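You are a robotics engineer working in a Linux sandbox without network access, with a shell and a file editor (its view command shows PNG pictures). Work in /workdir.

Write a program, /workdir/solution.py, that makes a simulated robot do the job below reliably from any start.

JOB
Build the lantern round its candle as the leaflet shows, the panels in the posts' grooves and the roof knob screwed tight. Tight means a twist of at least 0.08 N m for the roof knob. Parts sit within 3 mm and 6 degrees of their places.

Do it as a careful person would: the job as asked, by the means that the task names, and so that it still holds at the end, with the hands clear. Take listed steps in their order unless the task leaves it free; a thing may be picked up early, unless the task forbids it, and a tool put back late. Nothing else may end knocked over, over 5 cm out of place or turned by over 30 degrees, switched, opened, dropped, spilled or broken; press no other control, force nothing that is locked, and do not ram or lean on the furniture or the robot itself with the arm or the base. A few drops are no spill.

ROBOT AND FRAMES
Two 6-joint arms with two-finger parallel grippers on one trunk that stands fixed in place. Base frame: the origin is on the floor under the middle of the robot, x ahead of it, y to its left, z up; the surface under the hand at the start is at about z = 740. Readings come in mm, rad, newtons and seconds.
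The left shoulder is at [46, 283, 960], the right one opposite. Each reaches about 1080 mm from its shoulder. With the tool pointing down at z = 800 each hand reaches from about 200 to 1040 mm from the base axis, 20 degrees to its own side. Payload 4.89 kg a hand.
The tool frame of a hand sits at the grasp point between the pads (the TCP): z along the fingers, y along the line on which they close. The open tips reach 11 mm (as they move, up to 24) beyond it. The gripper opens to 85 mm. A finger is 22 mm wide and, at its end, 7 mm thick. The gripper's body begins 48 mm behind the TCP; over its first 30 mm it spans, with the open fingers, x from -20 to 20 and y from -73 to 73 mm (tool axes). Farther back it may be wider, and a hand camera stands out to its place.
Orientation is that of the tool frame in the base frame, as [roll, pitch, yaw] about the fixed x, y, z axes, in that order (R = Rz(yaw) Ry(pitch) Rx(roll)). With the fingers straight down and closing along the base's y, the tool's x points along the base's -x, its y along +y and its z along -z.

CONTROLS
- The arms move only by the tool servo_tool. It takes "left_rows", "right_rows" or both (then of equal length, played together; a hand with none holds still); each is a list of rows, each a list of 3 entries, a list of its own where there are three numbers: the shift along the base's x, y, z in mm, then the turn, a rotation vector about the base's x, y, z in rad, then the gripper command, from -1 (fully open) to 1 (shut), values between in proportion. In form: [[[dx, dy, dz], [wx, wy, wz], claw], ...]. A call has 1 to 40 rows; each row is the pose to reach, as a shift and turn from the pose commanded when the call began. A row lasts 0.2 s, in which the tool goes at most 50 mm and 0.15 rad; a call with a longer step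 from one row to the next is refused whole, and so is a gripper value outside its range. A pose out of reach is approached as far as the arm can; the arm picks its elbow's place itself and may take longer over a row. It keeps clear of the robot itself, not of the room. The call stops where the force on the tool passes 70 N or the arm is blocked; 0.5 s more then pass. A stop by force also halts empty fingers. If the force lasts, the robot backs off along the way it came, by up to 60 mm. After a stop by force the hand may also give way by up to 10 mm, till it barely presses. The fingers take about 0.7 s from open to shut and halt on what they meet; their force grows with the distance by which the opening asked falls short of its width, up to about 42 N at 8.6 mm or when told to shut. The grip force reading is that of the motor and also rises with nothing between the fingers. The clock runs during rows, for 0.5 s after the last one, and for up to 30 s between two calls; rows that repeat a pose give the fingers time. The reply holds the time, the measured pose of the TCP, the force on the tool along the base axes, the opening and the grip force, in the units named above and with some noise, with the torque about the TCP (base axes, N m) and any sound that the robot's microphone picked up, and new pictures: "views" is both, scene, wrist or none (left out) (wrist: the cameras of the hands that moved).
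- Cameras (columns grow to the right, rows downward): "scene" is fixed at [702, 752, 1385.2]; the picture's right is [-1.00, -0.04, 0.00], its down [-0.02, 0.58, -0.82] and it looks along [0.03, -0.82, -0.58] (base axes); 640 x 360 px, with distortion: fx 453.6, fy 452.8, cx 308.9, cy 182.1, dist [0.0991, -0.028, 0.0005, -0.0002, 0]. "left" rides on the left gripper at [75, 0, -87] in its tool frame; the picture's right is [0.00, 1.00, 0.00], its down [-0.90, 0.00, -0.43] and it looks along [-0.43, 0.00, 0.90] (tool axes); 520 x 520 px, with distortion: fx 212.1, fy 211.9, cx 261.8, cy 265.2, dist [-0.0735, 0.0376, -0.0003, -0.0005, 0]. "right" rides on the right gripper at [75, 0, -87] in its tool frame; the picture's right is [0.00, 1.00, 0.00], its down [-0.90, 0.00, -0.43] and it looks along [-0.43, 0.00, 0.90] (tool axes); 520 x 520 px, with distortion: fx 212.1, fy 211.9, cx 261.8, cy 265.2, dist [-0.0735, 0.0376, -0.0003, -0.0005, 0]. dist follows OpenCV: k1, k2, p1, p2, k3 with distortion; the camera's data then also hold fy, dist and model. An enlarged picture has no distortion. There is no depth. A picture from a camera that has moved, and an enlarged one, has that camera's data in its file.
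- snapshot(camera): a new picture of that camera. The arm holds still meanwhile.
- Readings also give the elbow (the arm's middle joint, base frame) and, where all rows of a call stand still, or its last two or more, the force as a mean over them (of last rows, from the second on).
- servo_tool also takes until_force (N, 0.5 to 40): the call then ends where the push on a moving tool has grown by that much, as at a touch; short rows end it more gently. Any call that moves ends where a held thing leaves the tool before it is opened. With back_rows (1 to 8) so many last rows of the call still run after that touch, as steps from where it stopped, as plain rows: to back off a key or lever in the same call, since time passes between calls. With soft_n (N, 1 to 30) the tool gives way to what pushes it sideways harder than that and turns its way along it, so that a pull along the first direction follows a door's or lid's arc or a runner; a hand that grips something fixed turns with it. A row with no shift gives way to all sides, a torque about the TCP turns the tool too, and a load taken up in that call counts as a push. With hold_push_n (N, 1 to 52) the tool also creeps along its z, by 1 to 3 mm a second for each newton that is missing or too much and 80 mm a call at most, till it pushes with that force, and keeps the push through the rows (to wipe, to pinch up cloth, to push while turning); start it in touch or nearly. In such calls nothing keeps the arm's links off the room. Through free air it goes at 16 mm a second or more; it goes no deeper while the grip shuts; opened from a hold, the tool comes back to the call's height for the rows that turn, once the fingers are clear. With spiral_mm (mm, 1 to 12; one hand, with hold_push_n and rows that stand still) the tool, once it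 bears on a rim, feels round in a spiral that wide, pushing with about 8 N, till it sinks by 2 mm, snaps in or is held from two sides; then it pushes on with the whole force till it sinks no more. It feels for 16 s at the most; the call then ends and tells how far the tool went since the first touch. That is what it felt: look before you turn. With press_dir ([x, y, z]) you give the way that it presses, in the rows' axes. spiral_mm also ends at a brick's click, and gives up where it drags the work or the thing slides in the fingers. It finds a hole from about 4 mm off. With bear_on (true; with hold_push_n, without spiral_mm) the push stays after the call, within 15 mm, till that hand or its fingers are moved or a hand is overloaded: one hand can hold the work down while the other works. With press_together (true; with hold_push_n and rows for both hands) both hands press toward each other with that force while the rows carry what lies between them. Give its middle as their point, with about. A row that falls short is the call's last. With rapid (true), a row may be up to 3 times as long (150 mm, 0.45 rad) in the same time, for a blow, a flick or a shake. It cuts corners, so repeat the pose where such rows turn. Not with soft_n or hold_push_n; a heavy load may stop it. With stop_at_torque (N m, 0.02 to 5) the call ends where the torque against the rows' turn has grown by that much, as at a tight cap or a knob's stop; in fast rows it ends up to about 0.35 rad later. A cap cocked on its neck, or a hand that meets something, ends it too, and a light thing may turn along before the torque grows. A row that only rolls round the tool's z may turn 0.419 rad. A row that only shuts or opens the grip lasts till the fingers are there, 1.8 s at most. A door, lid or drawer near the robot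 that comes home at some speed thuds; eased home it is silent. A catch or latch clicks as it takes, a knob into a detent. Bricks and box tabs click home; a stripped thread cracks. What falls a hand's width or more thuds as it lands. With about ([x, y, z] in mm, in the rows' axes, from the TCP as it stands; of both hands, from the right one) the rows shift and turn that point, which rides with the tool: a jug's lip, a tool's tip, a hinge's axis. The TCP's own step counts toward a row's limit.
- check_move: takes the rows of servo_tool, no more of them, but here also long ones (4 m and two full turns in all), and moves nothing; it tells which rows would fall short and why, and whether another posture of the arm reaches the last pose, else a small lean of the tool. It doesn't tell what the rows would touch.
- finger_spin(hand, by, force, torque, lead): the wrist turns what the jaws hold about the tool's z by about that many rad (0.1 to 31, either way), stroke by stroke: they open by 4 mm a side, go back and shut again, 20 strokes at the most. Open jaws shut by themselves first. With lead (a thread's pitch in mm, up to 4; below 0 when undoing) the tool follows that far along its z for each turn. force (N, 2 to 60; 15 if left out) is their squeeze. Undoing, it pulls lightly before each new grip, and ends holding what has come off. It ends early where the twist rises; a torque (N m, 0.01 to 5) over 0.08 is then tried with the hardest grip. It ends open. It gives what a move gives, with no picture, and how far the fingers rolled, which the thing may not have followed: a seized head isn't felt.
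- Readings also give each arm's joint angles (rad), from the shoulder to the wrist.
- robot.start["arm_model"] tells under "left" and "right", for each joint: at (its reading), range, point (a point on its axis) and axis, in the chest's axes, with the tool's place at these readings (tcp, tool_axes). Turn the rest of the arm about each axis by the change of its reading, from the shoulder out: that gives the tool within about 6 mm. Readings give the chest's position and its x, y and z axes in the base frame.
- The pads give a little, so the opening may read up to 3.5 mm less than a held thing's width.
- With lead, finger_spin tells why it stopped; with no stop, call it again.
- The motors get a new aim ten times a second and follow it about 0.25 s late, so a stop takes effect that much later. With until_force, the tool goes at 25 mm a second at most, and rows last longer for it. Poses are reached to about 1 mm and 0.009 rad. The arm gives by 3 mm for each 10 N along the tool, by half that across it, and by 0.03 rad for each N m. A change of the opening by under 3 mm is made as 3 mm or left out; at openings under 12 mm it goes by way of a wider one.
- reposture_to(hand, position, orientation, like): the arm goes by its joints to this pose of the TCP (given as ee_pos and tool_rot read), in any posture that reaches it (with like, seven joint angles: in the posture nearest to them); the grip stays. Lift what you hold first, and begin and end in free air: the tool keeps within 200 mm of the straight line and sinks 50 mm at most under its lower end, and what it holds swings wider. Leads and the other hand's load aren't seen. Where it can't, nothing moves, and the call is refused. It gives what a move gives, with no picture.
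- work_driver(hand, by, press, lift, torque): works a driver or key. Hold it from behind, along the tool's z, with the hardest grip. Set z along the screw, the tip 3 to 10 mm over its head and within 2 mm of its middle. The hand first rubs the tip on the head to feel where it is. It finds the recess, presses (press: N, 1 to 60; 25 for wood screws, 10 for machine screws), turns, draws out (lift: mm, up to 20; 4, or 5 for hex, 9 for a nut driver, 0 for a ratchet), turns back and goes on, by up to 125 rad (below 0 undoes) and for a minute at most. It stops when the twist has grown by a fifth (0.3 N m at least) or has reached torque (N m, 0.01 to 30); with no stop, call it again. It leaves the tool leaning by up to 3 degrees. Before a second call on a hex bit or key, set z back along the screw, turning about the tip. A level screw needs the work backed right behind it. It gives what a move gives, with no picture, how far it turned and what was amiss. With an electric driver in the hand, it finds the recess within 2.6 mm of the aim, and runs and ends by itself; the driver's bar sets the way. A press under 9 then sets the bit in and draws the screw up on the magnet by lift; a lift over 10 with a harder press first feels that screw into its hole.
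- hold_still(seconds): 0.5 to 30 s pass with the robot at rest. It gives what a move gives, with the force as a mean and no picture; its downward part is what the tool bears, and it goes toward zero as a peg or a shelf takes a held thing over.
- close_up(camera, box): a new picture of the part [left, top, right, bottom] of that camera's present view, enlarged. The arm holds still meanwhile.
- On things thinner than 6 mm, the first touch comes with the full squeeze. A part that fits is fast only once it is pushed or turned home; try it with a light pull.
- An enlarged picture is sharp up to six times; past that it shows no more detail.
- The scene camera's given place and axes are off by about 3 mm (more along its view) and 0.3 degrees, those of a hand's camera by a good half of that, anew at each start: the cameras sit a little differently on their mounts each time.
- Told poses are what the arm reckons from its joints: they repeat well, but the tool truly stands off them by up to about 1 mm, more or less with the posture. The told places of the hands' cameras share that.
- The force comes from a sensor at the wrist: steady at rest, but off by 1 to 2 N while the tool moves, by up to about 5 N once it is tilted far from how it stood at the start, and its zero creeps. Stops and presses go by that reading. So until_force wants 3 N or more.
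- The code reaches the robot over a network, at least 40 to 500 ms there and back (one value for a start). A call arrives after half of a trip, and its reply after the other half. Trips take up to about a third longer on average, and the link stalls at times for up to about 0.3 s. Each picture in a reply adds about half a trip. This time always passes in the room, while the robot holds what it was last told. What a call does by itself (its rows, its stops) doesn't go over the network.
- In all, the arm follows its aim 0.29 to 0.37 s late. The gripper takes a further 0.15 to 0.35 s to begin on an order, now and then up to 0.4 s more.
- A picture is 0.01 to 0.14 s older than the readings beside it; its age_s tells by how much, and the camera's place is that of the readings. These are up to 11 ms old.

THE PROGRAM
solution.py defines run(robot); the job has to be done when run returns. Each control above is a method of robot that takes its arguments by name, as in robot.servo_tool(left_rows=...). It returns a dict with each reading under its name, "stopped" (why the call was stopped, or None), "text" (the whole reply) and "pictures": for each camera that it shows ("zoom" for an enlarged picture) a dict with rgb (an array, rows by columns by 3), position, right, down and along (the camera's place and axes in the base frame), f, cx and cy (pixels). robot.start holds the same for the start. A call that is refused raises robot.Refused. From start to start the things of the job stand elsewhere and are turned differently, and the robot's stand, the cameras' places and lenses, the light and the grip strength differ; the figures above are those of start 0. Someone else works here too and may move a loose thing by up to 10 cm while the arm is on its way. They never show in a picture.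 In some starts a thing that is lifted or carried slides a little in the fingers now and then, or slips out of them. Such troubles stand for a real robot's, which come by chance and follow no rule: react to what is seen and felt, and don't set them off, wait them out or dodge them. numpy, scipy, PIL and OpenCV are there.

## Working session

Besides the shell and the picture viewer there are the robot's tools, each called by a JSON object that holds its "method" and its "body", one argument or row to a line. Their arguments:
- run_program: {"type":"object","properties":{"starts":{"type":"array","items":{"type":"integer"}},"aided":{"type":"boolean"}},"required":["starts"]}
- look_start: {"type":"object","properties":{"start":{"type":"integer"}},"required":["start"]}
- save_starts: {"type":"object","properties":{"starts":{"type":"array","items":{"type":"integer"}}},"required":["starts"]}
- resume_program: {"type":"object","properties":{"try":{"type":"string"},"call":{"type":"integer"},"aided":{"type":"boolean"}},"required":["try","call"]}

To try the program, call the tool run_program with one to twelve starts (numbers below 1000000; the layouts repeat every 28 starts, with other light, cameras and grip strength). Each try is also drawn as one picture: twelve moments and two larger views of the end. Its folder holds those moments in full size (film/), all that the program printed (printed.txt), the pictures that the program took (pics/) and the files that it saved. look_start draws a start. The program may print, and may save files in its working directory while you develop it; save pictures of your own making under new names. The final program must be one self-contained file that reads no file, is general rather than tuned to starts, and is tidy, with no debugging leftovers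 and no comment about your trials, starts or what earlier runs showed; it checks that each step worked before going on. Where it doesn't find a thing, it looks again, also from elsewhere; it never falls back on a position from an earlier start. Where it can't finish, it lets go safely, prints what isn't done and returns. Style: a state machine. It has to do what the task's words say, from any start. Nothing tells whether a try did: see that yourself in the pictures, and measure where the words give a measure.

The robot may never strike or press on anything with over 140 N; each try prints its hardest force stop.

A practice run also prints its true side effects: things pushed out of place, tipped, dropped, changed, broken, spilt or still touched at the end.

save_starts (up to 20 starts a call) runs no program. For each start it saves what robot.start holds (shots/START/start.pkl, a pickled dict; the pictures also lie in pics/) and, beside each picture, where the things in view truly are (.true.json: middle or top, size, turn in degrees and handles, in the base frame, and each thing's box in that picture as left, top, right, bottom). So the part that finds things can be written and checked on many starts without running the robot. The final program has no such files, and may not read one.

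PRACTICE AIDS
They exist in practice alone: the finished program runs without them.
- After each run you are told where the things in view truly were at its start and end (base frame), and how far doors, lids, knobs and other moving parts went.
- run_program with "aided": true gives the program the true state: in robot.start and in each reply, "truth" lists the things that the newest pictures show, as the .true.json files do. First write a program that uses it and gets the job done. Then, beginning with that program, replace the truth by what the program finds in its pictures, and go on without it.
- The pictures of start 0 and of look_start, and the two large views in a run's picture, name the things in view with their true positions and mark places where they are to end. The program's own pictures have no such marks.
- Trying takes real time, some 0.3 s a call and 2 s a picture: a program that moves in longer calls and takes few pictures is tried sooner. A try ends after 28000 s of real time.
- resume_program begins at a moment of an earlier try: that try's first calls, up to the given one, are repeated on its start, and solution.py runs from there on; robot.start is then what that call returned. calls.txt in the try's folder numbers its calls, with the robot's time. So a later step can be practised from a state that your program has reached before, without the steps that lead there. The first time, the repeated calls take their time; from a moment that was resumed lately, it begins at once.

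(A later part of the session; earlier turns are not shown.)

```bash
cd /workdir; cat src/c_kit.py src/d_vision.py
```

```text
# ---------------------------------------------------------------------------------------------
# The kit. Each part's origin is the middle of its foot, with z up.
# ---------------------------------------------------------------------------------------------

BENCH_TOP = 740.0
BOARD_TOP = BENCH_TOP + 9
PITCH = 58.0           # from the lantern's axis to a post's or a panel's middle
ROUND = 18             # a round part counts as one with so many equal sides


def quarters(matrix):
    return [pose(turn=k * QUARTER * Z) @ matrix for k in range(4)]


def base_shape():
    edges = cage(square(82, 1.2), square(82, 30)) + loop(circle(28.8, 30))
    for x, y, _ in square(PITCH, 0):
        edges += loop(square(11.5, 30, x, y))
    return Shape([box((-82, -82, 0), (82, 82, 30))], edges)


def post_shape():
    """A square bar with grooves in its faces +x and +y."""
    section = vec((-11, -11, 0), (11, -11, 0), (11, -3.6, 0), (6, -3.6, 0), (6, 3.6, 0), (11, 3.6, 0),
                  (11, 11, 0), (3.6, 11, 0), (3.6, 6, 0), (-3.6, 6, 0), (-3.6, 11, 0), (-11, 11, 0))
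    solids = [box((-11, -11, 0), (6, 6, 140)), box((-11, -11, 0), (11, -3.6, 140)),
              box((-11, -11, 0), (-3.6, 11, 140)), box((3.6, 3.6, 0), (11, 11, 140))]
    return Shape(solids, cage(section, section + 140 * Z), 2.0)


def panel_shape():
    """A frame in the x-z plane, with two diagonal bars."""
    solids = [box((-51.5, -3, 0), (-37.5, 3, 115)), box((37.5, -3, 0), (51.5, 3, 115)),
              box((-51.5, -3, 0), (51.5, 3, 14)), box((-51.5, -3, 101), (51.5, 3, 115))]
    for side in (-1, 1):
        ends = (side * 41, 10), (-side * 41, 105)
        solids.append(vec(*[(x + dx, y, z) for x, z in ends for dx in (-5, 5) for y in (-2.5, 2.5)]))
    edges = cage(rectangle(51.5, 3, 0), rectangle(51.5, 3, 115))
    for y in (-3, 3):
        edges += [(vec(x, y, 24), vec(x, y, 91)) for x in (-37.5, 37.5)]
        edges += [(vec(-28, y, z), vec(28, y, z)) for z in (14, 101)]
    return Shape(solids, edges)


def frame_shape():
    rails = [carry(where, box((44.3, -78, 0), (78, 78, 18))) for where in quarters(pose())]
    return Shape(rails, cage(square(78, 0), square(78, 18)) + cage(square(44.3, 1), square(44.3, 18)))


def roof_shape():
    """A plug for the frame's opening, a hipped roof, a block and the knob's stud."""
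    solids = [box((-43, -43, 0), (43, 43, 8)), np.r_[square(75, 8), square(74, 12), square(22, 43.2)],
              box((-19, -19, 43), (19, 19, 61.2))]
    edges = cage(square(74, 12), square(22, 43.2)) + loop(square(75, 8)) + cage(square(19, 43.2), square(19, 61.2))
    return Shape(solids, edges, rounds=[lathe((2.8, 62), (2.8, 85.5))])


def dish_shape():
    return Shape([], loop(circle(28, 17)) + loop(circle(23.75, 17)), 2.0, [lathe((26.8, 0), (28, 1.3), (28, 17))])


def candle_shape():
    wick = box((-1, -1, 70), (1, 1, 77))
    return Shape([wick], loop(circle(21.6, 69.6)), 2.0, [lathe((21.9, 0), (21.9, 69), (21, 70))])


def dome_shape():
    edges = loop(circle(27.05, 8.4)) + loop(circle(4.55, 14, 16))
    return Shape([], edges, 2.0, [lathe((26, 0), (27.05, 1), (27.05, 8.4), (11, 14))])


def knob_shape():
    return Shape(spacing=1.5, rounds=[lathe((9.5, 0), (13.9, 6), (13.9, 16), (11, 22), (4, 26))])


def plate(half_x, half_y, low, high, spacing=3.0):
    return Shape([box((-half_x, -half_y, low), (half_x, half_y, high))], loop(rectangle(half_x, half_y, high)), spacing)


class Kind:
    """A sort of thing: its shape, how many turns about z leave it the same, and how it is gripped.

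    A hold is the point that the fingertips reach down to, with the yaw of the fingers; the
    leans, in degrees, stand in the order in which they are liked. A rack has slots for other things.
    """

    def __init__(self, name, shape, sides, count=1, width=0.0, holds=(), leans=(), slots=()):
        self.name, self.shape, self.sides, self.count, self.width, self.slots = name, shape, sides, count, width, slots
        self.holds, self.opening = holds, width + 17
        self.rise = shape.high[2] - holds[0][0][2] + 12 if holds else 0.0     # till the fingers are clear of it
        self.lift = 28.0 if count > 1 else 14.0                               # till it is clear of its rack or the board
        self.turns = np.array([pose(turn=k * 2 * math.pi / sides * Z) for k in range(sides)])
        grips, dislikes = [], []
        for (at, yaw), (rank, lean) in itertools.product(holds, enumerate(leans)):
            sine = math.sin(lean * DEG)
            tips = pose(at, yaw * Z) @ tool_pose((12 * sine, 0, 11 * abs(sine)), 0, lean * DEG)
            grips.append(self.turns @ tips @ pose(-fingertip(width) * Z))
            dislikes.append(300 / (shape.high[2] - at[2]) ** 1.2 * rank + 4.0 * rank + abs(at[0]))
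        self.grips, self.dislikes = np.array(grips), np.array(dislikes)     # tool poses, by hold and by turn


LEANS = (0, 10, -10, 20, -20, 30, -30, 38, -38, 45)
FORWARD_LEANS = (10, 0, 20, -10, 30, -20, 38, -30, 45, -38)
BASE = Kind("base", base_shape(), 4)
DISH = Kind("dish", dish_shape(), ROUND, 1, 56, [((0, 0, 7), 0)], LEANS)
CANDLE = Kind("candle", candle_shape(), ROUND, 1, 44, [((0, 0, 42), 0)], FORWARD_LEANS)
POST = Kind("post", post_shape(), 1, 4, 22, [((0, 0, 114), k * QUARTER) for k in range(4)], FORWARD_LEANS)
PANEL = Kind("panel", panel_shape(), 2, 4, 6, [((x, 0, 95), 0) for x in (0, -22, 22)], LEANS)
FRAME = Kind("top frame", frame_shape(), 4, 1, 33.7, [((0, y, 2.5), 0) for y in (-61.15, 61.15)], FORWARD_LEANS[:6])
ROOF = Kind("roof", roof_shape(), 4, 1, 38, [((0, 0, 45.5), 0)], FORWARD_LEANS[:6])
DOME = Kind("dome", dome_shape(), ROUND, 1, 53, [((0, 0, 2), 0)], LEANS[:5])
KNOB = Kind("knob", knob_shape(), ROUND, 1, 27.5, [((0, 0, 2.5), 0)], LEANS[:1])
BOARD = Kind("work board", plate(175, 450, -9, 0, 8.0), 2)
POST_RACK = Kind("post rack", plate(55, 55, 0, 20), 4, slots=[(POST, at) for at in quarters(pose((33, 33, 4)))])
PANEL_RACK = Kind("panel rack", plate(95, 62, 0, 20), 2,
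                  slots=[(PANEL, pose((x, 0, 4), QUARTER * Z)) for x in (-75, -25, 25, 75)])
POST_TOP = Shape(POST.shape.solids, [edge for edge in POST.shape.edges if min(edge[0][2], edge[1][2]) > 0], 1.0)
KIT = BASE, FRAME, PANEL_RACK, POST_RACK, ROOF, PANEL, POST, CANDLE, DOME, DISH, KNOB


class Thing:
    def __init__(self, kind, where):
        self.kind, self.shape, self.where = kind, kind.shape, where

    @property
    def corners(self):
        return carry(self.where, self.shape.corners)


class Seat:
    """A part's place, in the base's frame: the last stretch down to it, and the marks on what bears it."""

    def __init__(self, kind, where, depth=0.0, marks=()):
        self.kind, self.where, self.depth, self.marks = kind, where, depth, marks
        self.thing = None


def leaflet():
    """The seats, step by step."""
    base = Seat(BASE, pose())
    dish = Seat(DISH, pose(24 * Z), 6, [(base, circle(29, 30, 8))])
    candle = Seat(CANDLE, pose(29.5 * Z), 11.5, [(dish, circle(23.75, 41, 8))])
    posts = [Seat(POST, where, 18, [(base, carry(where, square(11.5, 18)))])
             for where in quarters(pose((-PITCH, -PITCH, 12)))]
    panels = [Seat(PANEL, where, 122, [(posts[k], carry(where, [(-52, 0, 122)])),
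                                       (posts[(k + 1) % 4], carry(where, [(52, 0, 122)]))])
              for k, where in enumerate(quarters(pose((0, -PITCH, 30))))]
    frame = Seat(FRAME, pose(146 * Z), 6, [(post, carry(post.where, [140 * Z])) for post in posts])
    roof = Seat(ROOF, pose(156 * Z), 8, [(frame, square(44.3, 164))])
    dome = Seat(DOME, pose(218 * Z), 24, [(roof, vec(242 * Z))])
    knob = Seat(KNOB, pose(238 * Z), 4, [(roof, vec(242 * Z))])
    return [[base], [dish], [candle], posts, panels, [frame], [roof], [dome], [knob]]


# ---------------------------------------------------------------------------------------------
# Seeing: shapes are fitted to the edges in the hand cameras' pictures.
# ---------------------------------------------------------------------------------------------

def camera_pose(picture):
    told = np.eye(4)
    told[:3, :3] = Rotation.from_matrix(np.c_[picture["right"], picture["down"], picture["along"]]).as_matrix()
    told[:3, 3] = picture["position"]
    return told


def lookup(image, pixels):
    """The image's values at these pixels (any shape ending in 2)."""
    flat = pixels.reshape(-1, 2).astype(np.float32)
    padded = np.resize(flat, (-(-len(flat) // 512), 512, 2))
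    values = cv2.remap(image, padded, None, cv2.INTER_LINEAR, borderMode=cv2.BORDER_REPLICATE)
    return values.reshape(padded.shape[0] * 512, -1)[:len(flat)].reshape(pixels.shape[:-1] + (-1,))


def edge_field(image, blur):
    """Each pixel's edge as strength * (cos, sin) of twice its normal's angle; soft shadows count little."""
    def tensor(sigma):
        smooth = cv2.GaussianBlur(image, (0, 0), sigma)
        dx, dy = (cv2.Sobel(smooth, cv2.CV_32F, *order) / 8 for order in ((1, 0), (0, 1)))
        return (dx * dx).sum(axis=2), (dy * dy).sum(axis=2), (dx * dy).sum(axis=2)

    xx, yy, xy = tensor(0.9)
    wide = tensor(2.7)
    sharp = np.maximum(np.sqrt(xx + yy) - np.sqrt(wide[0] + wide[1]) - 0.3, 0)
    field = np.dstack([xx - yy, 2 * xy]) * (sharp / (sharp + 2.0) / (xx + yy + 1e-6))[..., None]
    return cv2.GaussianBlur(field, (0, 0), blur) * max(1.0, math.hypot(blur, 1.2) / 1.2) if blur > 0.3 else field


class View:
    """An enlarged (hence undistorted) picture, its camera and the things that may stand in the way."""

    def __init__(self, picture, tool, mount, blockers):
        self.rgb = np.asarray(picture["rgb"], np.float32)
        self.image = cv2.GaussianBlur(16 * np.sqrt(self.rgb + 8), (0, 0), 0.7)
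        self.f, self.centre = picture["f"], vec(picture["cx"], picture["cy"])
        self.tool, self.camera, self.blockers = tool, tool @ mount, blockers

    def project(self, points):
        local = carry(inverse(self.camera), points)
        depth = np.maximum(local[..., 2], 1.0)
        return self.centre + self.f * local[..., :2] / depth[..., None], depth

    def inside(self, pixels, border=3):
        return ((pixels > border) & (pixels < vec(*self.rgb.shape[1::-1]) - 1 - border)).all(axis=-1)

    def sees(self, points, others=()):
        seen = self.inside(self.project(points)[0])
        seen[seen] = in_sight(place_of(self.camera), points[seen], self.blockers + list(others))
        return seen

    def trace(self, shape, where, others=()):
        """The visible edge points of a shape: their places, pixels, picture normals and mm per pixel."""
        eye = carry(inverse(where), place_of(self.camera))
        points, tangents = shape.outline(eye)
        free = ~shape.hides(eye, points)
        points, tangents = carry(where, points[free]), tangents[free] @ where[:3, :3].T
        pixels, depth = self.project(points)
        along = self.project(points + tangents)[0] - pixels
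        keep = self.sees(points, others) & (length(along) * depth / self.f > 0.12)
        return points[keep], pixels[keep], unit(along[keep, ::-1] * (-1, 1)), depth[keep] / self.f

    def slopes(self, points, normals):
        """How many pixels edge points move along their normals for a mm along each base axis."""
        pixels = self.project(points)[0]
        return np.stack([((self.project(points + 0.1 * axis)[0] - pixels) * normals).sum(axis=1) * 10
                         for axis in (X, Y, Z)], axis=1)

    def peaks(self, pixels, normals, reach, count=4):
        """The strongest edges along each normal: their offsets in pixels and strengths from 0 to 1."""
        steps = np.arange(-reach - 2, reach + 3)
        across = normals[:, ::-1] * (-1, 1)
        grid = pixels[:, None] + steps[:, None] * normals[:, None]
        profile = sum(lookup(self.image, grid + k * across[:, None]) for k in (-2, -0.7, 0.7, 2)) / 4
        slope = length(profile[:, 2:] - profile[:, :-2]) / 2
        left, middle, right = slope[:, :-2], slope[:, 1:-1], slope[:, 2:]
        offsets = steps[2:-2] + 0.5 * (left - right) / np.minimum(left - 2 * middle + right, -1e-6)
        nearby = cv2.dilate(slope.astype(np.float32), np.ones((1, 7), np.uint8))[:, 1:-1]
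        strength = np.where((middle > left) & (middle >= right) & (middle > 0.4 * nearby), middle, 0)
        best = np.argsort(-strength, axis=1)[:, :count]
        strength = np.maximum(np.take_along_axis(strength, best, axis=1) - 1.0, 0)
        return np.clip(np.take_along_axis(offsets, best, axis=1), -reach, reach), strength / (strength + 2.5)


def nudged(where, twist, pivot):
    return shifted(turned(where, twist[3:], pivot), twist[:3])


def match(views, shape, where, others, reach, pivot):
    """Edge candidates for a shape: how each point moves with a twist about the pivot, offsets, strengths."""
    rows, offsets, strengths, grains = [np.zeros((0, 6))], [np.zeros((0, 4))], [np.zeros((0, 4))], [np.zeros(0)]
    for view in views:
        points, pixels, normals, grain = view.trace(shape, where, others)
        if len(points):
            found, strength = view.peaks(pixels, normals, int(np.clip(reach / np.median(grain), 4, 60)))
            slopes = view.slopes(points, normals) * grain[:, None]
            rows.append(np.c_[slopes, np.cross(points - pivot, slopes)])
            offsets.append(found * grain[:, None])
            strengths.append(strength)
            grains.append(grain)
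    return np.vstack(rows), np.vstack(offsets), np.vstack(strengths), np.concatenate(grains)


def importance(rows):
    """Weights for edge points, given how they move with a twist: one counts more if it tells what no other does."""
    rows = rows * (1, 1, 1, 0.02, 0.02, 0.02)
    leverage = (rows * np.linalg.solve(rows.T @ rows + 0.3 * np.eye(6), rows.T).T).sum(axis=1)
    return 0.4 / max(len(rows), 1) + 0.6 * leverage / max(leverage.sum(), 1e-9)


def support(views, shape, where, others=()):
    """The share of a shape's visible edges that the pictures bear out."""
    rows, offsets, strengths, grain = match(views, shape, where, others, 1.0, carry(where, shape.middle))
    near = np.abs(offsets) < np.maximum(1.3 * grain, 0.35)[:, None]
    return importance(rows) @ np.minimum((strengths * near).max(axis=1, initial=0) * 3, 1)


def refine(views, shape, guess, freedom, others=(), reach=2.0, pivot=None, start=None):
    """Fits a pose to the edges near it. The freedom's columns are the twists expected of the guess."""
    pivot = carry(guess, shape.middle) if pivot is None else pivot
    amount = np.zeros(freedom.shape[1]) if start is None else start.copy()
    for window in (reach, reach / 2, reach / 4, 0.0):
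        rows, offsets, strengths, grain = match(views, shape, nudged(guess, freedom @ amount, pivot), others,
                                                1.5 * window + 0.8, pivot + (freedom @ amount)[:3])
        rows, step = rows @ freedom, np.zeros_like(amount)
        for width in window * vec(0.7, 0.6, 0.5, 0.4, 0.35):
            sigma = np.maximum(width, np.maximum(0.8 * grain, 0.15))
            weights = strengths * np.exp(-0.5 * ((offsets - (rows @ step)[:, None]) / sigma[:, None]) ** 2)
            weights *= (shape.spacing / 8 / np.maximum(0.5 * grain, 0.15) ** 2 / (weights.sum(axis=1) + 0.15))[:, None]
            normal = rows.T @ (weights.sum(axis=1)[:, None] * rows) + np.eye(len(amount))
            step = np.linalg.solve(normal, rows.T @ (weights * offsets).sum(axis=1) - amount)
        amount += step
    return nudged(guess, freedom @ amount, pivot)


def freedoms(shift=(0, 0, 0), turn=(0, 0, 0), axes=np.eye(3)):
    """Expected errors along and about three axes (the columns of axes), as twists."""
    columns = [np.r_[axis * size, 0, 0, 0] for axis, size in zip(axes.T, shift) if size]
    columns += [np.r_[0, 0, 0, axis * size] for axis, size in zip(axes.T, turn) if size]
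    return np.array(columns).T


def locate(views, shape, guess, freedom, others=(), pivot=None):
    """Searches up to twice the freedom around a guess; gives the best pose and its support."""
    pivot = carry(guess, shape.middle) if pivot is None else pivot
    traces = [(view,) + view.trace(shape, guess, others) for view in views]
    traces = [trace for trace in traces if len(trace[1]) > 5]
    if not traces:
        return guess, 0.0
    points = np.vstack([trace[1] for trace in traces])
    travel = vec(*[np.sqrt(((twist[:3] + np.cross(twist[3:], points - pivot)) ** 2).sum(axis=1).mean())
                   for twist in freedom.T])
    stride = 0.7
    while np.prod(2 * np.floor(2 * travel / stride) + 1) > 4000:
        stride *= 1.1
    amounts = vec(*itertools.product(*[np.arange(-(2 * t // stride), 2 * t // stride + 1) * stride / max(t, 1e-9)
                                       for t in travel]))
    twists = amounts @ freedom.T
    turns = Rotation.from_rotvec(twists[:, 3:]).as_matrix()
    scores = -0.004 * (amounts ** 2).sum(axis=1)
    for view, points, _, normals, grain in traces:
        slopes = view.slopes(points, normals) * grain[:, None]
        weights = importance(np.c_[slopes, np.cross(points - pivot, slopes)])
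        pick = np.searchsorted(weights.cumsum(), np.linspace(0.002, 0.998, 150) * weights.sum())
        pixels = view.project((points[pick] - pivot) @ turns.transpose(0, 2, 1) + pivot + twists[:, None, :3])[0]
        field = lookup(edge_field(view.image, 0.4 * stride / np.median(grain)), pixels)
        nx, ny = normals[pick].T
        agreement = (field[..., 0] * (nx * nx - ny * ny) + field[..., 1] * 2 * nx * ny) * view.inside(pixels)
        scores += np.clip(agreement, -0.2, 0.8).mean(axis=1) / len(traces)
    best = guess, -1.0
    for _ in range(3):
        top = np.argmax(scores)
        if scores[top] > -np.inf:
            found = refine(views, shape, guess, freedom, others, max(1.2, stride), pivot, amounts[top])
            best = max(best, (found, support(views, shape, found, others)), key=lambda fit: fit[1])
            scores[length((amounts - amounts[top]) * travel) < 1.8 * stride] = -np.inf
    return best


def fit(views, shape, guess, choices, others=(), pivot=None):
    """Tries freedoms from the narrowest on; a wider one has to explain the pictures clearly better."""
    best = guess, -1.0
    for freedom in choices:
        if best[1] < 0.9:
            found = locate(views, shape, guess, freedom, others, pivot)
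            best = found if found[1] > best[1] + 0.07 else best
    return best


def scan(view, shape, stance, turn, cell=2.0):
    """Poses of a shape in one stance, anywhere in a picture, the likeliest first."""
    eyes = carry(inverse(stance), place_of(stance) + circle(100, 500, 4))
    points, tangents = shape.outline(eyes.mean(axis=0))
    keep = np.all([~shape.hides(eye, points) for eye in eyes], axis=0) & (np.abs(tangents @ stance[2, :3]) < 0.1)
    points, tangents = points[keep] @ stance[:3, :3].T, tangents[keep] @ stance[:3, :3].T
    xs, ys = (place_of(view.camera)[k] + np.arange(-half, half, cell / 2) for k, half in ((0, 400), (1, 560)))
    floor = np.dstack([*np.meshgrid(xs, ys, indexing="ij"), np.full((len(xs), len(ys)), stance[2, 3])])
    levels, fields = points[:, 2].round(), {}
    for level in np.unique(levels):
        if (levels == level).mean() > 0.08:
            field = edge_field(lookup(view.image, view.project(floor + level * Z)[0]), 1.6)[::2, ::2]
            coarse = floor[::8, ::8] + level * Z
            seen = cv2.erode(view.sees(coarse.reshape(-1, 3)).reshape(coarse.shape[:2]).astype(np.float32), None)
            fields[level] = field * cv2.resize(seen, field.shape[1::-1])[..., None]
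    radius = length(points[:, :2]).max()
    half = int(radius / cell) + 2
    best, yaws = np.zeros((len(xs) // 2, len(ys) // 2), np.float32), 0.0
    for yaw in np.linspace(-turn / 2, turn / 2, math.ceil(turn * radius / 3.5) + 1):
        cells = (carry(pose(turn=yaw * Z), points)[:, :2] / cell).round().astype(int) + half
        phase = (tangents @ (1, 1j, 0) * np.exp(1j * yaw)) ** 2
        score = 0.0
        for (level, field), (channel, weight) in itertools.product(fields.items(), enumerate((phase.real, -phase.imag))):
            kernel = np.zeros((2 * half + 1,) * 2, np.float32)
            np.add.at(kernel, tuple(cells[levels == level].T), weight[levels == level] / len(points))
            score += cv2.filter2D(field[..., channel], -1, kernel, borderType=cv2.BORDER_CONSTANT)
        best, yaws = np.maximum(best, score), np.where(score > best, yaw, yaws)
    peaks = np.argwhere((best == cv2.dilate(best, np.ones((7, 7), np.uint8))) & (best > 0.35 * best.max()))
    return [pose(floor[2 * i, 2 * j], yaws[i, j] * Z) @ shifted(stance, -place_of(stance))
            for i, j in sorted(peaks, key=lambda peak: -best[tuple(peak)])]
```

```bash
cd /workdir; cat src/e_arm.py src/f_ways.py
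```

```text
# ---------------------------------------------------------------------------------------------
# The arms
# ---------------------------------------------------------------------------------------------

OPEN = 85.0
CAMERA_MOUNT = pose((75, 0, -87), -25.47 * DEG * Y) @ pose(turn=QUARTER * Z)
UPPER_ARM, FOREARM, WRIST_OFFSET, WRIST_LINK, HAND_LENGTH = 425.0, 392.2, 133.5, 100.0, 242.0


class Hand:
    """One arm with its gripper and camera."""

    def __init__(self, robot, side):
        self.robot, self.side, self.sign = robot, side, 1 if side == "left" else -1
        self.lens = robot.start["pictures"][side]
        self.shoulder = vec(*robot.start["chest position"]) + robot.start["arm_model"][side]["point"][0]
        self.home = tool_pose((460, 330 * self.sign, 1080))
        self.mount = CAMERA_MOUNT       # how the camera truly sits on the gripper
        self.offset = np.zeros(3)       # brings this arm's reckoning in line with the bench's height
        self.calibrated = False
        self.claw = -1.0
        self.load, self.grip = None, None       # the thing held, and its pose in the tool frame
        self.read(robot.start)
        self.aim = self.told
        self.drift = place_of(camera_pose(self.lens) @ inverse(CAMERA_MOUNT)) - place_of(self.told)

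    def read(self, reply):
        def reading(name):
            return np.array(reply[f"{self.side}_{name}"], float)

        self.told = pose(reading("ee_pos"), Rotation.from_euler("xyz", reading("tool_rot")).as_rotvec())
        self.width = float(reading("grip_width"))
        self.stopped, self.text = reply["stopped"], reply["text"]
        if self.load:
            self.load.where = self.tool @ self.grip

    @property
    def tool(self):
        return shifted(self.told, self.drift + self.offset)

    @property
    def aimed(self):
        """Where the tool is bound for: the arm lands on it in small steps, now short and now over."""
        return shifted(self.aim, self.drift + self.offset)

    def posture(self, tools):
        """For tool poses: what is left of the reach (mm), the wrist's roll, and balls along the arm."""
        along = tools[:, :3, 2]
        wrist = place_of(tools) - HAND_LENGTH * along - self.shoulder
        swing = np.arctan2(wrist[:, 1], wrist[:, 0])
        swing += self.sign * np.arcsin(WRIST_OFFSET / np.maximum(length(wrist[:, :2]), WRIST_OFFSET))
        out = np.c_[np.cos(swing), np.sin(swing), 0 * swing]
        across = np.cross(Z, out)
        link = unit(np.cross(along, across))
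        corner = wrist - WRIST_LINK * link
        end = corner + self.sign * WRIST_OFFSET * across
        span = length(end)
        roll = np.arctan2((tools[:, :3, 1] * link).sum(axis=1), -(tools[:, :3, 0] * link).sum(axis=1))
        slack = np.min([UPPER_ARM + FOREARM - span, span - 250, 200 * (2.9 - np.abs(roll)),
                        400 * (0.93 - np.abs((along * across).sum(axis=1)))], axis=0)
        bend = np.arccos(np.clip((span ** 2 + UPPER_ARM ** 2 - FOREARM ** 2) / (2 * span * UPPER_ARM), -1, 1))
        rise = np.arcsin(end[:, 2] / span) + bend
        elbow = UPPER_ARM * (np.cos(rise)[:, None] * out + np.sin(rise)[:, None] * Z)
        centres = [corner, (corner + wrist) / 2, (corner + end) / 2] + [end + k / 4 * (elbow - end) for k in range(5)]
        return slack, roll, np.stack(centres, axis=1) + self.shoulder, vec(46, 44, 44, 44, 44, 44, 46, 58)

    def shift(self, shift, turn=(0, 0, 0), step=40.0, **options):
        """Moves straight on from the pose now commanded."""
        shift, turn = np.asarray(shift, float), np.asarray(turn, float)
        count = min(39, math.ceil(max(length(shift) / step, length(turn) / min(0.14, step / 150), 1)))
        rows = [[(shift * k / count).tolist(), (turn * k / count).tolist(), self.claw]
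                for k in [*range(1, count + 1), count]]
        self.read(self.robot.servo_tool(**{self.side + "_rows": rows}, **options))
        aim = shifted(turned(self.aim, turn, place_of(self.aim)), shift)
        miss, twist = place_of(self.told) - place_of(aim), turn_between(aim, self.told)
        twist *= 1.0 if length(twist) > 0.8 * DEG else 0.25 * turn.any()
        self.aim = shifted(turned(aim, twist, place_of(aim)), miss * np.where(np.abs(miss) > 1.0, 1.0, 0.25))
        if self.load and self.width < self.load.kind.width - 5:
            raise Trouble(f"the {self.load.kind.name} has left the fingers")

    def move(self, goal, **options):
        self.shift(place_of(goal) - place_of(self.aimed), turn_between(self.aim, goal), **options)

    def jaws(self, width):
        claw = float(np.clip(1 - 2 * width / OPEN, -1, 1))
        if claw != self.claw:
            self.claw = claw
            self.shift((0, 0, 0))

    def feel(self, drop, step, force=4.0):
        """Goes down until something is touched; tells whether it was."""
        self.shift(-drop * Z, step=step, until_force=force)
        return bool(self.stopped)

    def settle(self, goal, point):
        """Brings the load to a pose, minding above all this point of it."""
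        turn = turn_between(self.load.where, goal)
        if length(turn) > 0.45 * DEG:
            self.shift(place_of(goal @ inverse(self.grip) - self.aimed), turn, 10.0)
        shift = carry(goal, point) - carry(self.load.where, point) - place_of(self.aimed - self.tool)
        if length(shift) > 0.15:
            self.shift(shift, step=10.0)

    def sees(self, tool, points, others):
        """Which points the camera would have in sight with the tool at this pose."""
        local = carry(inverse(tool @ self.mount), points)
        own = [(gripper_shape(round(self.width)), tool)] + ([(self.load.shape, tool @ self.grip)] if self.load else [])
        return (np.abs(local[:, :2]).max(axis=1) < 1.1 * local[:, 2]) & in_sight(place_of(tool @ self.mount), points, own + others)

    def look(self, points, margin=5.0):
        """An enlarged picture that takes in these points."""
        local = carry(inverse(self.tool @ self.mount), np.reshape(points, (-1, 3)))
        depth = np.maximum(local[:, 2:], 20.0)
        flat = np.r_[(local[:, :2] - margin) / depth, (local[:, :2] + margin) / depth].clip(-1.3, 1.3)
        pixels = vec(self.lens["cx"], self.lens["cy"]) + self.lens["f"] * flat
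        size = self.lens["rgb"].shape[0]
        half = np.clip(np.ptp(pixels, axis=0).max() / 2, size / 12, size / 2)
        middle = np.clip((pixels.min(axis=0) + pixels.max(axis=0)) / 2, half, size - half)
        corners = [int(round(v)) for v in np.r_[middle - half, middle + half]]
        picture = self.robot.close_up(camera=self.side, box=corners)["pictures"]["zoom"]
        tool = camera_pose(picture) @ inverse(CAMERA_MOUNT)
        self.drift += 0.5 * (place_of(tool) - place_of(self.told) - self.drift)
        tool = shifted(tool, self.offset)
        return View(picture, tool, self.mount, [(gripper_shape(round(self.width)), tool)])

    def aiming(self, tool, point, distance):
        """A tool pose, shifted so that the camera has a point before it, just clear of the fingers."""
        return shifted(tool, point - carry(tool @ self.mount, distance * vec(0, -0.1, 1)))


# ---------------------------------------------------------------------------------------------
# Finding ways and grips
# ---------------------------------------------------------------------------------------------

MARGIN = 30.0          # a gap smaller than this begins to cost
BARRED = 1000.0        # the cost from which a pose is out of the question


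def price(gaps, margin=MARGIN):
    return 12 * (np.clip(margin - gaps, 0, margin) / margin) ** 3 + np.where(gaps < 0.5, BARRED * (1.5 - gaps), 0)


def risk(hand, tools, obstacles, width=None, load=None):
    """The cost, per mm of way, of each tool pose; the load is a shape with its pose in the tool frame."""
    slack, roll, centres, radii = hand.posture(tools)
    balls = gripper_balls(hand.width if width is None else width)
    if load or hand.load:
        shape, grip = load or (hand.load.shape, hand.grip)
        balls = np.r_[balls, np.c_[carry(grip, shape.skin), np.zeros(len(shape.skin))]]
    centres = np.concatenate([balls[:, :3] @ tools[:, :3, :3].transpose(0, 2, 1) + place_of(tools)[:, None], centres], 1)
    radii = np.r_[balls[:, 3], radii]
    low, high = centres.min(axis=0) - radii[:, None] - MARGIN, centres.max(axis=0) + radii[:, None] + MARGIN
    cost = price(slack - 0.5, 20.0) + 2 * np.maximum(np.abs(roll) - 1.7, 0) ** 2 + 0.05 * roll ** 2
    for shape, where in obstacles:
        corners = carry(where, shape.corners)
        near = ((low < corners.max(axis=0)) & (high > corners.min(axis=0))).all(axis=1)
        if near.any():
            cost += price(shape.gap(carry(inverse(where), centres[:, near]), radii[near], MARGIN).min(axis=1))
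    return cost


def distance(start, end):
    return length(place_of(end) - place_of(start)) + 120 * length(turn_between(start, end))


def stopovers(hand, start, goal):
    """Poses by way of which a route may go."""
    nodes = [shifted(end, way * far) for end in (start, goal) for far in (25, 60, 110, 170, 230)
             for way in (Z, -end[:3, 2])[:1 + (end[2, 2] > -0.99)]]
    a, b = place_of(start), place_of(goal)
    stances = [start, goal, tool_pose((0, 0, 0), 0, 15 * DEG)]
    for share, back, height in itertools.product((0, 0.5, 1), (0, 90, 200), (-50, 30, 110)):
        at = a + share * (b - a)
        at[2] = max(a[2], b[2], 1000) + height
        at -= back * unit((at - hand.shoulder) * (1, 1, 0))
        nodes += [shifted(stance, at - place_of(stance)) for stance in stances]
    return np.array(nodes)


def route(hand, goal, obstacles):
    """The cheapest chain of straight moves to a pose, each with its highest risk."""
    nodes = np.r_[[hand.aimed, goal], stopovers(hand, hand.aimed, goal)]
    risks = risk(hand, nodes, obstacles)
    limit = max(BARRED, 1.2 * risks[0])
    if risks[1] >= BARRED:
        raise Trouble(f"the {hand.side} hand has no room where it is to go")
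    nodes = nodes[risks < limit]
    spans = distance(nodes[:, None].repeat(len(nodes), 1).reshape(-1, 4, 4),
                     np.tile(nodes, (len(nodes), 1, 1))).reshape(len(nodes), -1)
    toll = 120 + 8 * np.minimum(risks[risks < limit], 12)
    costs, tried = spans + toll, {}
    for _ in range(600):
        total, before = dijkstra(costs, indices=0, return_predecessors=True)
        if not np.isfinite(total[1]):
            break
        chain = [1]
        while chain[0] != 0:
            chain.insert(0, before[chain[0]])
        hops = list(zip(chain, chain[1:]))
        if all(hop in tried for hop in hops):
            return [(nodes[j], tried[i, j]) for i, j in hops]
        for i, j in set(hops) - set(tried):
            count = math.ceil(spans[i, j] / 8) + 1
            along = risk(hand, between(nodes[i], nodes[j], (np.arange(count) + 0.5) / count), obstacles)
            barred = along >= np.where(np.arange(count) < 3 * (i == 0), limit, BARRED)
            costs[i, j] += np.inf if barred.any() else np.minimum(along, 30).mean() * spans[i, j]
            tried[i, j] = along.max()
    raise Trouble(f"the {hand.side} hand finds no way")


def raised(hand, tools, height):
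    """Tool poses moved up; at the end of the reach, also tipped just enough to stay within it."""
    poses = shifted(tools, height * Z).reshape(-1, 4, 4)
    axes = np.cross(unit((place_of(poses) - hand.shoulder) * (1, 1, 0)), Z)
    for _ in range(int(height // 8)):
        short = hand.posture(poses)[0] < 5
        poses[:, :3, :3] = Rotation.from_rotvec(axes * DEG * short[:, None]).as_matrix() @ poses[:, :3, :3]
    return poses.reshape(tools.shape)


def grip_costs(hand, kind, where, obstacles, lift):
    """What each grip costs on a thing at this pose: open round it, open above it, and lifting it."""
    tools = (where @ kind.grips).reshape(-1, 4, 4)
    costs = risk(hand, tools, obstacles, kind.opening) + risk(hand, raised(hand, tools, lift), obstacles, kind.width)
    for share in 0.4, 1.0:
        costs += risk(hand, raised(hand, tools, share * kind.rise), obstacles + [(kind.shape, where)], kind.opening)
    return 6 * costs.reshape(kind.grips.shape[:2])


@dataclasses.dataclass(order=True)
class Plan:
    """How a part is carried over. Its two grips are alike but for a turn that leaves the part the same."""

    cost: float
    hand: Hand = dataclasses.field(compare=False)
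    part: Thing = dataclasses.field(compare=False)
    tip: np.ndarray = dataclasses.field(compare=False)
    pick_grip: np.ndarray = dataclasses.field(compare=False)
    place_grip: np.ndarray = dataclasses.field(compare=False)


def best_plan(hand, part, tip, pick_costs, place_costs):
    totals = pick_costs.min(axis=1) + place_costs.min(axis=1)
    hold = np.argmin(totals)
    grips = part.kind.grips[hold]
    return Plan(totals[hold], hand, part, tip, grips[np.argmin(pick_costs[hold])], grips[np.argmin(place_costs[hold])])
```

```bash
cd /workdir; cat src/g_bench.py
```

```text
# ---------------------------------------------------------------------------------------------
# The bench: what stands where, and the hands' moves and looks among it
# ---------------------------------------------------------------------------------------------

SURE = 0.5             # the share of its edges from which a thing counts as seen
IDLE_HAND = Shape([box((-110, -90, -330), (125, 90, 25))])
TABLE = Shape([box((-1000, -1000, -100), (1000, 1000, 0))])

# Kept out of, as seen from the board's middle: the leaflet's stand behind it and the wall to its right.
LEAFLET_FOOT = vec((235, -350, -9), (195, -220, -9), (195, 260, -9))
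SURROUNDINGS = [Shape([np.r_[LEAFLET_FOOT, LEAFLET_FOOT + (156, 0, 220), LEAFLET_FOOT + (300, 0, 0)]]),
                Shape([box((-900, -800, -100), (900, -615, 900))])]


class Bench:
    def __init__(self, robot):
        self.hands = [Hand(robot, "left"), Hand(robot, "right")]
        self.things, self.lost = [], []
        self.room = [(TABLE, pose(BENCH_TOP * Z))]
        self.board = None
        self.steps = leaflet()
        self.seats = [seat for step in self.steps for seat in step]

    @property
    def base(self):
        return self.seats[0].thing

    @property
    def built(self):
        return [seat.thing for seat in self.seats if seat.thing]

    def shapes(self, *without):
        return [(thing.shape, thing.where) for thing in self.things if thing not in without]

    def obstacles(self, hand):
        return self.room + self.shapes(hand.load) + [(IDLE_HAND, other.tool) for other in self.hands if other is not hand]

    def marks(self, seat):
        return np.vstack([carry(bearer.thing.where @ inverse(bearer.where), points) for bearer, points in seat.marks])

    def goal(self, seat):
        """Where a part belongs, given how the things that bear it truly stand."""
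        planned = carry(self.base.where, np.vstack([points for _, points in seat.marks]))
        return planar_fit(planned, self.marks(seat)) @ self.base.where @ seat.where

    # Moving

    def travel(self, hand, goal):
        if distance(hand.aimed, goal) > 1.0:
            for stopover, highest in route(hand, goal, self.obstacles(hand)):
                hand.move(stopover, step=40.0 if highest < 2 else 20.0)
                if hand.stopped or distance(hand.tool, stopover) > 10:
                    raise Trouble(f"the {hand.side} hand was held up on its way")

    def take_up(self, hand):
        """Makes this the working hand."""
        for other in self.hands:
            if other is not hand:
                self.travel(other, other.home)
        if self.base and not hand.calibrated:
            self.calibrate(hand)

    def face(self, hand, points, liked, floor=BENCH_TOP, subjects=()):
        """Takes the hand, above a given height, to a pose near the liked one that shows the points well."""
        centre = points.mean(axis=0)
        shifts = vec((0, 0, 0), (60, 0, 0), (-60, 0, 0), (0, 70, 0), (0, -70, 0), (0, 0, 50), (0, 0, 110), (0, 0, -40))
        tools = np.array([shifted(turned(turned(liked, lean * DEG * liked[:3, 1], centre), yaw * DEG * Z, centre), shift)
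                          for yaw in (0, 25, -25, 55, -55, 90, -90) for lean in (0, 12, -12, -25) for shift in shifts])
        risks = risk(hand, tools, self.obstacles(hand) + [(TABLE, pose((floor - MARGIN / 2) * Z))])
        costs = 30 * risks + distance(liked, tools)
        others, best = self.shapes(hand.load, *subjects), (30 * BARRED, None)
        for tool, cost in zip(tools[np.argsort(costs)], np.sort(costs)):
            if cost < best[0]:
                cost += 500 * (1 - hand.sees(tool, points, others).mean())
                best = min(best, (cost, tool), key=lambda choice: choice[0])
        if best[1] is None:
            raise Trouble(f"the {hand.side} hand finds no place to look from")
        self.travel(hand, best[1])

    # Measuring

    def fit_resting(self, view, kind, guess, spread, others):
        """Fits a thing at rest: level as a rule, but a small round one may hang over the board's edge."""
        yaw = 0.0 if kind.sides == ROUND else min(0.05, spread / length(kind.shape.high[:2]))
        sway = 0.04 if tilt_of(guess) > 3 * DEG else 0.0
        choices = [freedoms((spread, spread, 25 * sway if self.base else 2.0), (sway, sway, yaw))]
        if kind.sides == ROUND and (np.abs(place_of(inverse(self.board) @ guess)) > BOARD.shape.high - 15)[:2].any():
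            choices.append(freedoms((spread, spread, 4), (0.15, 0.15, 0)))
        where, share = fit([view], kind.shape, guess, choices, others)
        return where, share * (where[2, 3] < max(guess[2, 3], BOARD_TOP) + 3 + 4 * (self.base is None))

    def measure(self, view, thing, spread):
        """Fits a resting thing anew; tells whether the picture bears it out."""
        where, share = self.fit_resting(view, thing.kind, thing.where, spread, self.shapes(thing))
        if share > SURE:
            thing.where = where
        return share > SURE

    def measure_lantern(self, view, spread, pivot=None):
        """The same for all that is built so far, as one body."""
        body = merged([(thing.shape, inverse(self.base.where) @ thing.where) for thing in self.built])
        where, share = locate([view], body, self.base.where, freedoms((spread, spread, 0), (0, 0, spread / 150)),
                              self.shapes(*self.built), pivot)
        if share > 0.7 * SURE:
            self.move_lantern(where)
        return share > 0.7 * SURE

    def move_lantern(self, where):
        motion = where @ inverse(self.base.where)
        for thing in self.built:
            thing.where = motion @ thing.where

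    def measure_load(self, hand, view, sway=0.004):
        """Finds how the load sits in the fingers: as it was, slid down, or swung round."""
        guess = view.tool @ hand.grip
        across = unit(view.tool[:3, 1] * (1, 1, 0))
        axes = np.c_[np.cross(across, Z), across, Z]
        choices = [freedoms((0.5, 0.5, 0.3), (sway, sway, sway), axes), freedoms((0.7, 0.4, 4), (0.003, 0.015, 0.01), axes),
                   freedoms((3, 0.4, 6), (0.003, 0.1, 0.01), axes)]
        where, share = fit([view], hand.load.shape, guess, choices, self.shapes(hand.load), carry(view.tool, 12 * Z))
        if share < 0.7 * SURE:
            raise Trouble(f"the {hand.load.kind.name} cannot be made out in the fingers")
        hand.grip = inverse(view.tool) @ where
        hand.load.where = hand.tool @ hand.grip

    def calibrate(self, hand):
        """Works out, from four views of the base, how the camera sits on its gripper."""
        top = self.base.where @ pose(30 * Z)
        outline = carry(top, square(82, 0))
        sightings = []
        for yaw, lean in (0, -15), (0, 15), (-90 * hand.sign, 0), (80 * hand.sign, -30):
            self.face(hand, outline, hand.aiming(tool_pose(Z, yaw * DEG, lean * DEG), place_of(top), 300), BOARD_TOP + 160, self.built)
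            view, others = hand.look(self.base.corners, 10), self.shapes(self.base)
            where, share = locate([view], BASE.shape, self.base.where, freedoms((3.5, 3.5, 2), (0, 0, 0.02)), others)
            if share < SURE:
                raise Trouble("the base is not where it was seen")
            where = refine([view], BASE.shape, where, freedoms((3, 3, 3), (0.003, 0.003, 0.02)), others)
            sightings.append((view.camera, inverse(view.camera) @ where @ pose(30 * Z)))

        def misfit(values):
            mount, base = pose(values[:3], values[3:6]), pose(place_of(top) + values[6:9], values[9] * Z)
            errors = [values[:3] / 1.8, values[3:6] / 0.003]
            for camera, sighting in sightings:
                seen = camera @ mount @ sighting
                errors += [place_of(seen - base) / (0.25, 0.25, 0.45), turn_between(base, seen) / (0.004, 0.004, 0.001)]
            return np.concatenate(errors)

        values = least_squares(misfit, np.r_[np.zeros(9), yaw_of(top)]).x
        hand.mount, hand.offset, hand.calibrated = hand.mount @ pose(values[:3], values[3:6]), -values[8] * Z, True
        self.move_lantern(pose(place_of(self.base.where) + values[6:9] * (1, 1, 0), values[9] * Z))

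    # Searching

    def vacant(self, kind, where):
        """Whether a thing could lie there: on or by the board, and not in another's place."""
        if self.board is None:
            return True
        footprint = carry(where, np.r_[kind.shape.skin, [Z]]) * (1, 1, 0) + (BOARD_TOP + 9) * Z
        gaps = [shape.gap(carry(inverse(place), footprint), 0.0, 1.0).min() for shape, place in self.shapes(*self.lost)]
        return min(gaps) > -3 and (np.abs(place_of(inverse(self.board) @ where))[:2] < (215, 560)).all()

    def judge(self, view, kind, guess):
        """The pose that fits best near a guess, and its support, counting less where little of it is in sight."""
        others = self.shapes(*self.lost)
        where, share = self.fit_resting(view, kind, guess, 3.0, others)
        if kind is POST:
            tops = [locate([view], POST_TOP, where @ turn, freedoms((1, 1, 0), (0, 0, 0.03)), others)
                    for turn in quarters(pose())]
            where, share = max(tops, key=lambda top: top[1])
        seen = view.sees(carry(where, kind.shape.skin + Z), others).mean()
        return where, share * min(1.0, seen / 0.4)

    def confirm(self, hand, kind, guess):
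        return self.judge(hand.look(carry(guess, kind.shape.corners), 12), kind, guess)

    def find(self, hand, view, kind, sure):
        """The best-borne-out pose of a thing of this kind that the picture shows, or None."""
        turn = {ROUND: 0.0, 2: math.pi}.get(kind.sides, QUARTER)
        guesses = (guess for guess in scan(view, kind.shape, pose(BOARD_TOP * Z), turn) if self.vacant(kind, guess))
        fits = sorted((self.judge(view, kind, guess) for guess in itertools.islice(guesses, 5)), key=lambda f: -f[1])
        best = None, sure
        for guess, share in fits[:3]:
            if share > sure - 0.1 and best[1] < 0.78:
                best = max(best, self.confirm(hand, kind, guess), key=lambda f: f[1])
        return best[0]

    def wanted(self, kind):
        return kind.count - sum(thing.kind is kind and thing not in self.lost for thing in self.things)

    def note(self, kind, where):
        """Enters a thing that was found; a lost one of its kind is taken to be it."""
        thing = next((thing for thing in self.lost if thing.kind is kind), None)
        if thing is None:
            self.things.append(Thing(kind, where))
            return
        self.lost.remove(thing)
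        if thing is self.base:
            self.move_lantern(min(where @ kind.turns, key=lambda turn: distance(turn, thing.where)))
        else:
            thing.where = where

    def search(self, hand, view, sure):
        """Looks through a wide picture for all that is wanted: first in the racks, then anywhere."""
        for kind in KIT:
            slots = [rack.where @ at for rack in self.things for inmate, at in rack.kind.slots if inmate is kind]
            slots += [thing.where for thing in self.lost if thing.kind is kind and thing.where[2, 3] < BOARD_TOP + 6]
            for slot in sorted(slots, key=lambda at: length(place_of(at - view.camera))):
                taken = any(thing.kind is kind and length(place_of(thing.where - slot)) < 10
                            for thing in self.things if thing not in self.lost)
                if self.wanted(kind) and not taken and view.sees(carry(slot, kind.shape.skin)).mean() > 0.6:
                    where, share = self.confirm(hand, kind, slot)
                    if share > sure - 0.1:
                        self.note(kind, where)
            while self.wanted(kind) and (where := self.find(hand, view, kind, sure)) is not None:
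                self.note(kind, where)

    def find_board(self):
        """Finds the base, and the board that it stands on, from high over the bench."""
        for y in -200, 200, -420, 0:
            hand = self.hands[y <= 0]
            self.take_up(hand)
            self.travel(hand, tool_pose((800, y, 1085)))
            view = hand.look(box((560, y - 500, BOARD_TOP), (1030, y + 500, BOARD_TOP)))
            base = self.find(hand, view, BASE, 0.65)
            if base is not None:
                guesses = [guess for guess in scan(view, BOARD.shape, pose(BOARD_TOP * Z), 20 * DEG)
                           if (np.abs(place_of(guess - base)) < (100, 300, 10)).all()]
                fits = [locate([view], BOARD.shape, guess, freedoms((3, 3, 0), (0, 0, 0.01)), [(BASE.shape, base)])
                        for guess in guesses[:4]]
                board, share = max(fits, key=lambda f: f[1], default=(None, 0.0))
                if share > SURE:
                    self.board, self.seats[0].thing = board, Thing(BASE, shifted(base, (BOARD_TOP - base[2, 3]) * Z))
                    self.things += [Thing(BOARD, board), self.base]
                    self.room += [(shape, board) for shape in SURROUNDINGS]
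                    return self.take_up(hand)
        raise Trouble("the base is nowhere to be seen")

    def stations(self):
        """Places to look from, each with its hand: over what was lost, over the board's halves, then slantwise."""
        for thing in [thing for thing in self.lost if thing.kind.holds or thing is self.base]:
            if thing in self.lost:
                x, y, _ = place_of(inverse(self.board) @ thing.where)
                yield self.hands[int(y < 60)], (np.clip(x, -60, 30), y), 170, None
        for hand in self.hands:
            yield hand, (-10, 235 * hand.sign), 230, None
        for (x, y, yaw, lean), hand in itertools.product(
                ((80, 330, 60, -10), (-120, 300, -50, -10), (60, 110, -60, 0), (-120, 110, 40, -20)), self.hands):
            yield hand, (x, y * hand.sign), 180, tool_pose(Z, yaw * hand.sign * DEG, lean * DEG)

    def survey(self):
        """Looks the board over, from ever new places, until everything is found."""
        for number, (hand, (x, y), half, slant) in enumerate(self.stations()):
            if not any(self.wanted(kind) for kind in KIT):
                return
            hand = next((holder for holder in self.hands if holder.load), hand)
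            self.take_up(hand)
            middle = carry(self.board, (x, y, 0))
            liked = tool_pose(middle + (25, 0, 336)) if slant is None else hand.aiming(slant, middle, 380)
            self.face(hand, middle[None], liked, BOARD_TOP + 200, self.things)
            self.search(hand, hand.look(middle + square(half, 0)), 0.68 - 0.012 * number)

    def check(self, hand, *without):
        """Takes a wide picture; a loose thing that should show in it but does not counts as lost."""
        view = hand.look(carry(hand.tool @ hand.mount, square(1000, 100)))
        for thing in self.things:
            if thing.kind is not BOARD and thing not in (*self.built[1:], *self.lost, *without):
                others = self.shapes(thing, *self.built * (thing is self.base))
                if view.sees(carry(thing.where, thing.shape.skin + Z), others).mean() > 0.55:
                    if support([view], thing.shape, thing.where, self.shapes(thing)) < SURE:
                        closer = hand.look(thing.corners, 12)
                        if not (self.measure_lantern(closer, 3.0) if thing is self.base else self.measure(closer, thing, 3.0)):
                            self.lost.append(thing)
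```

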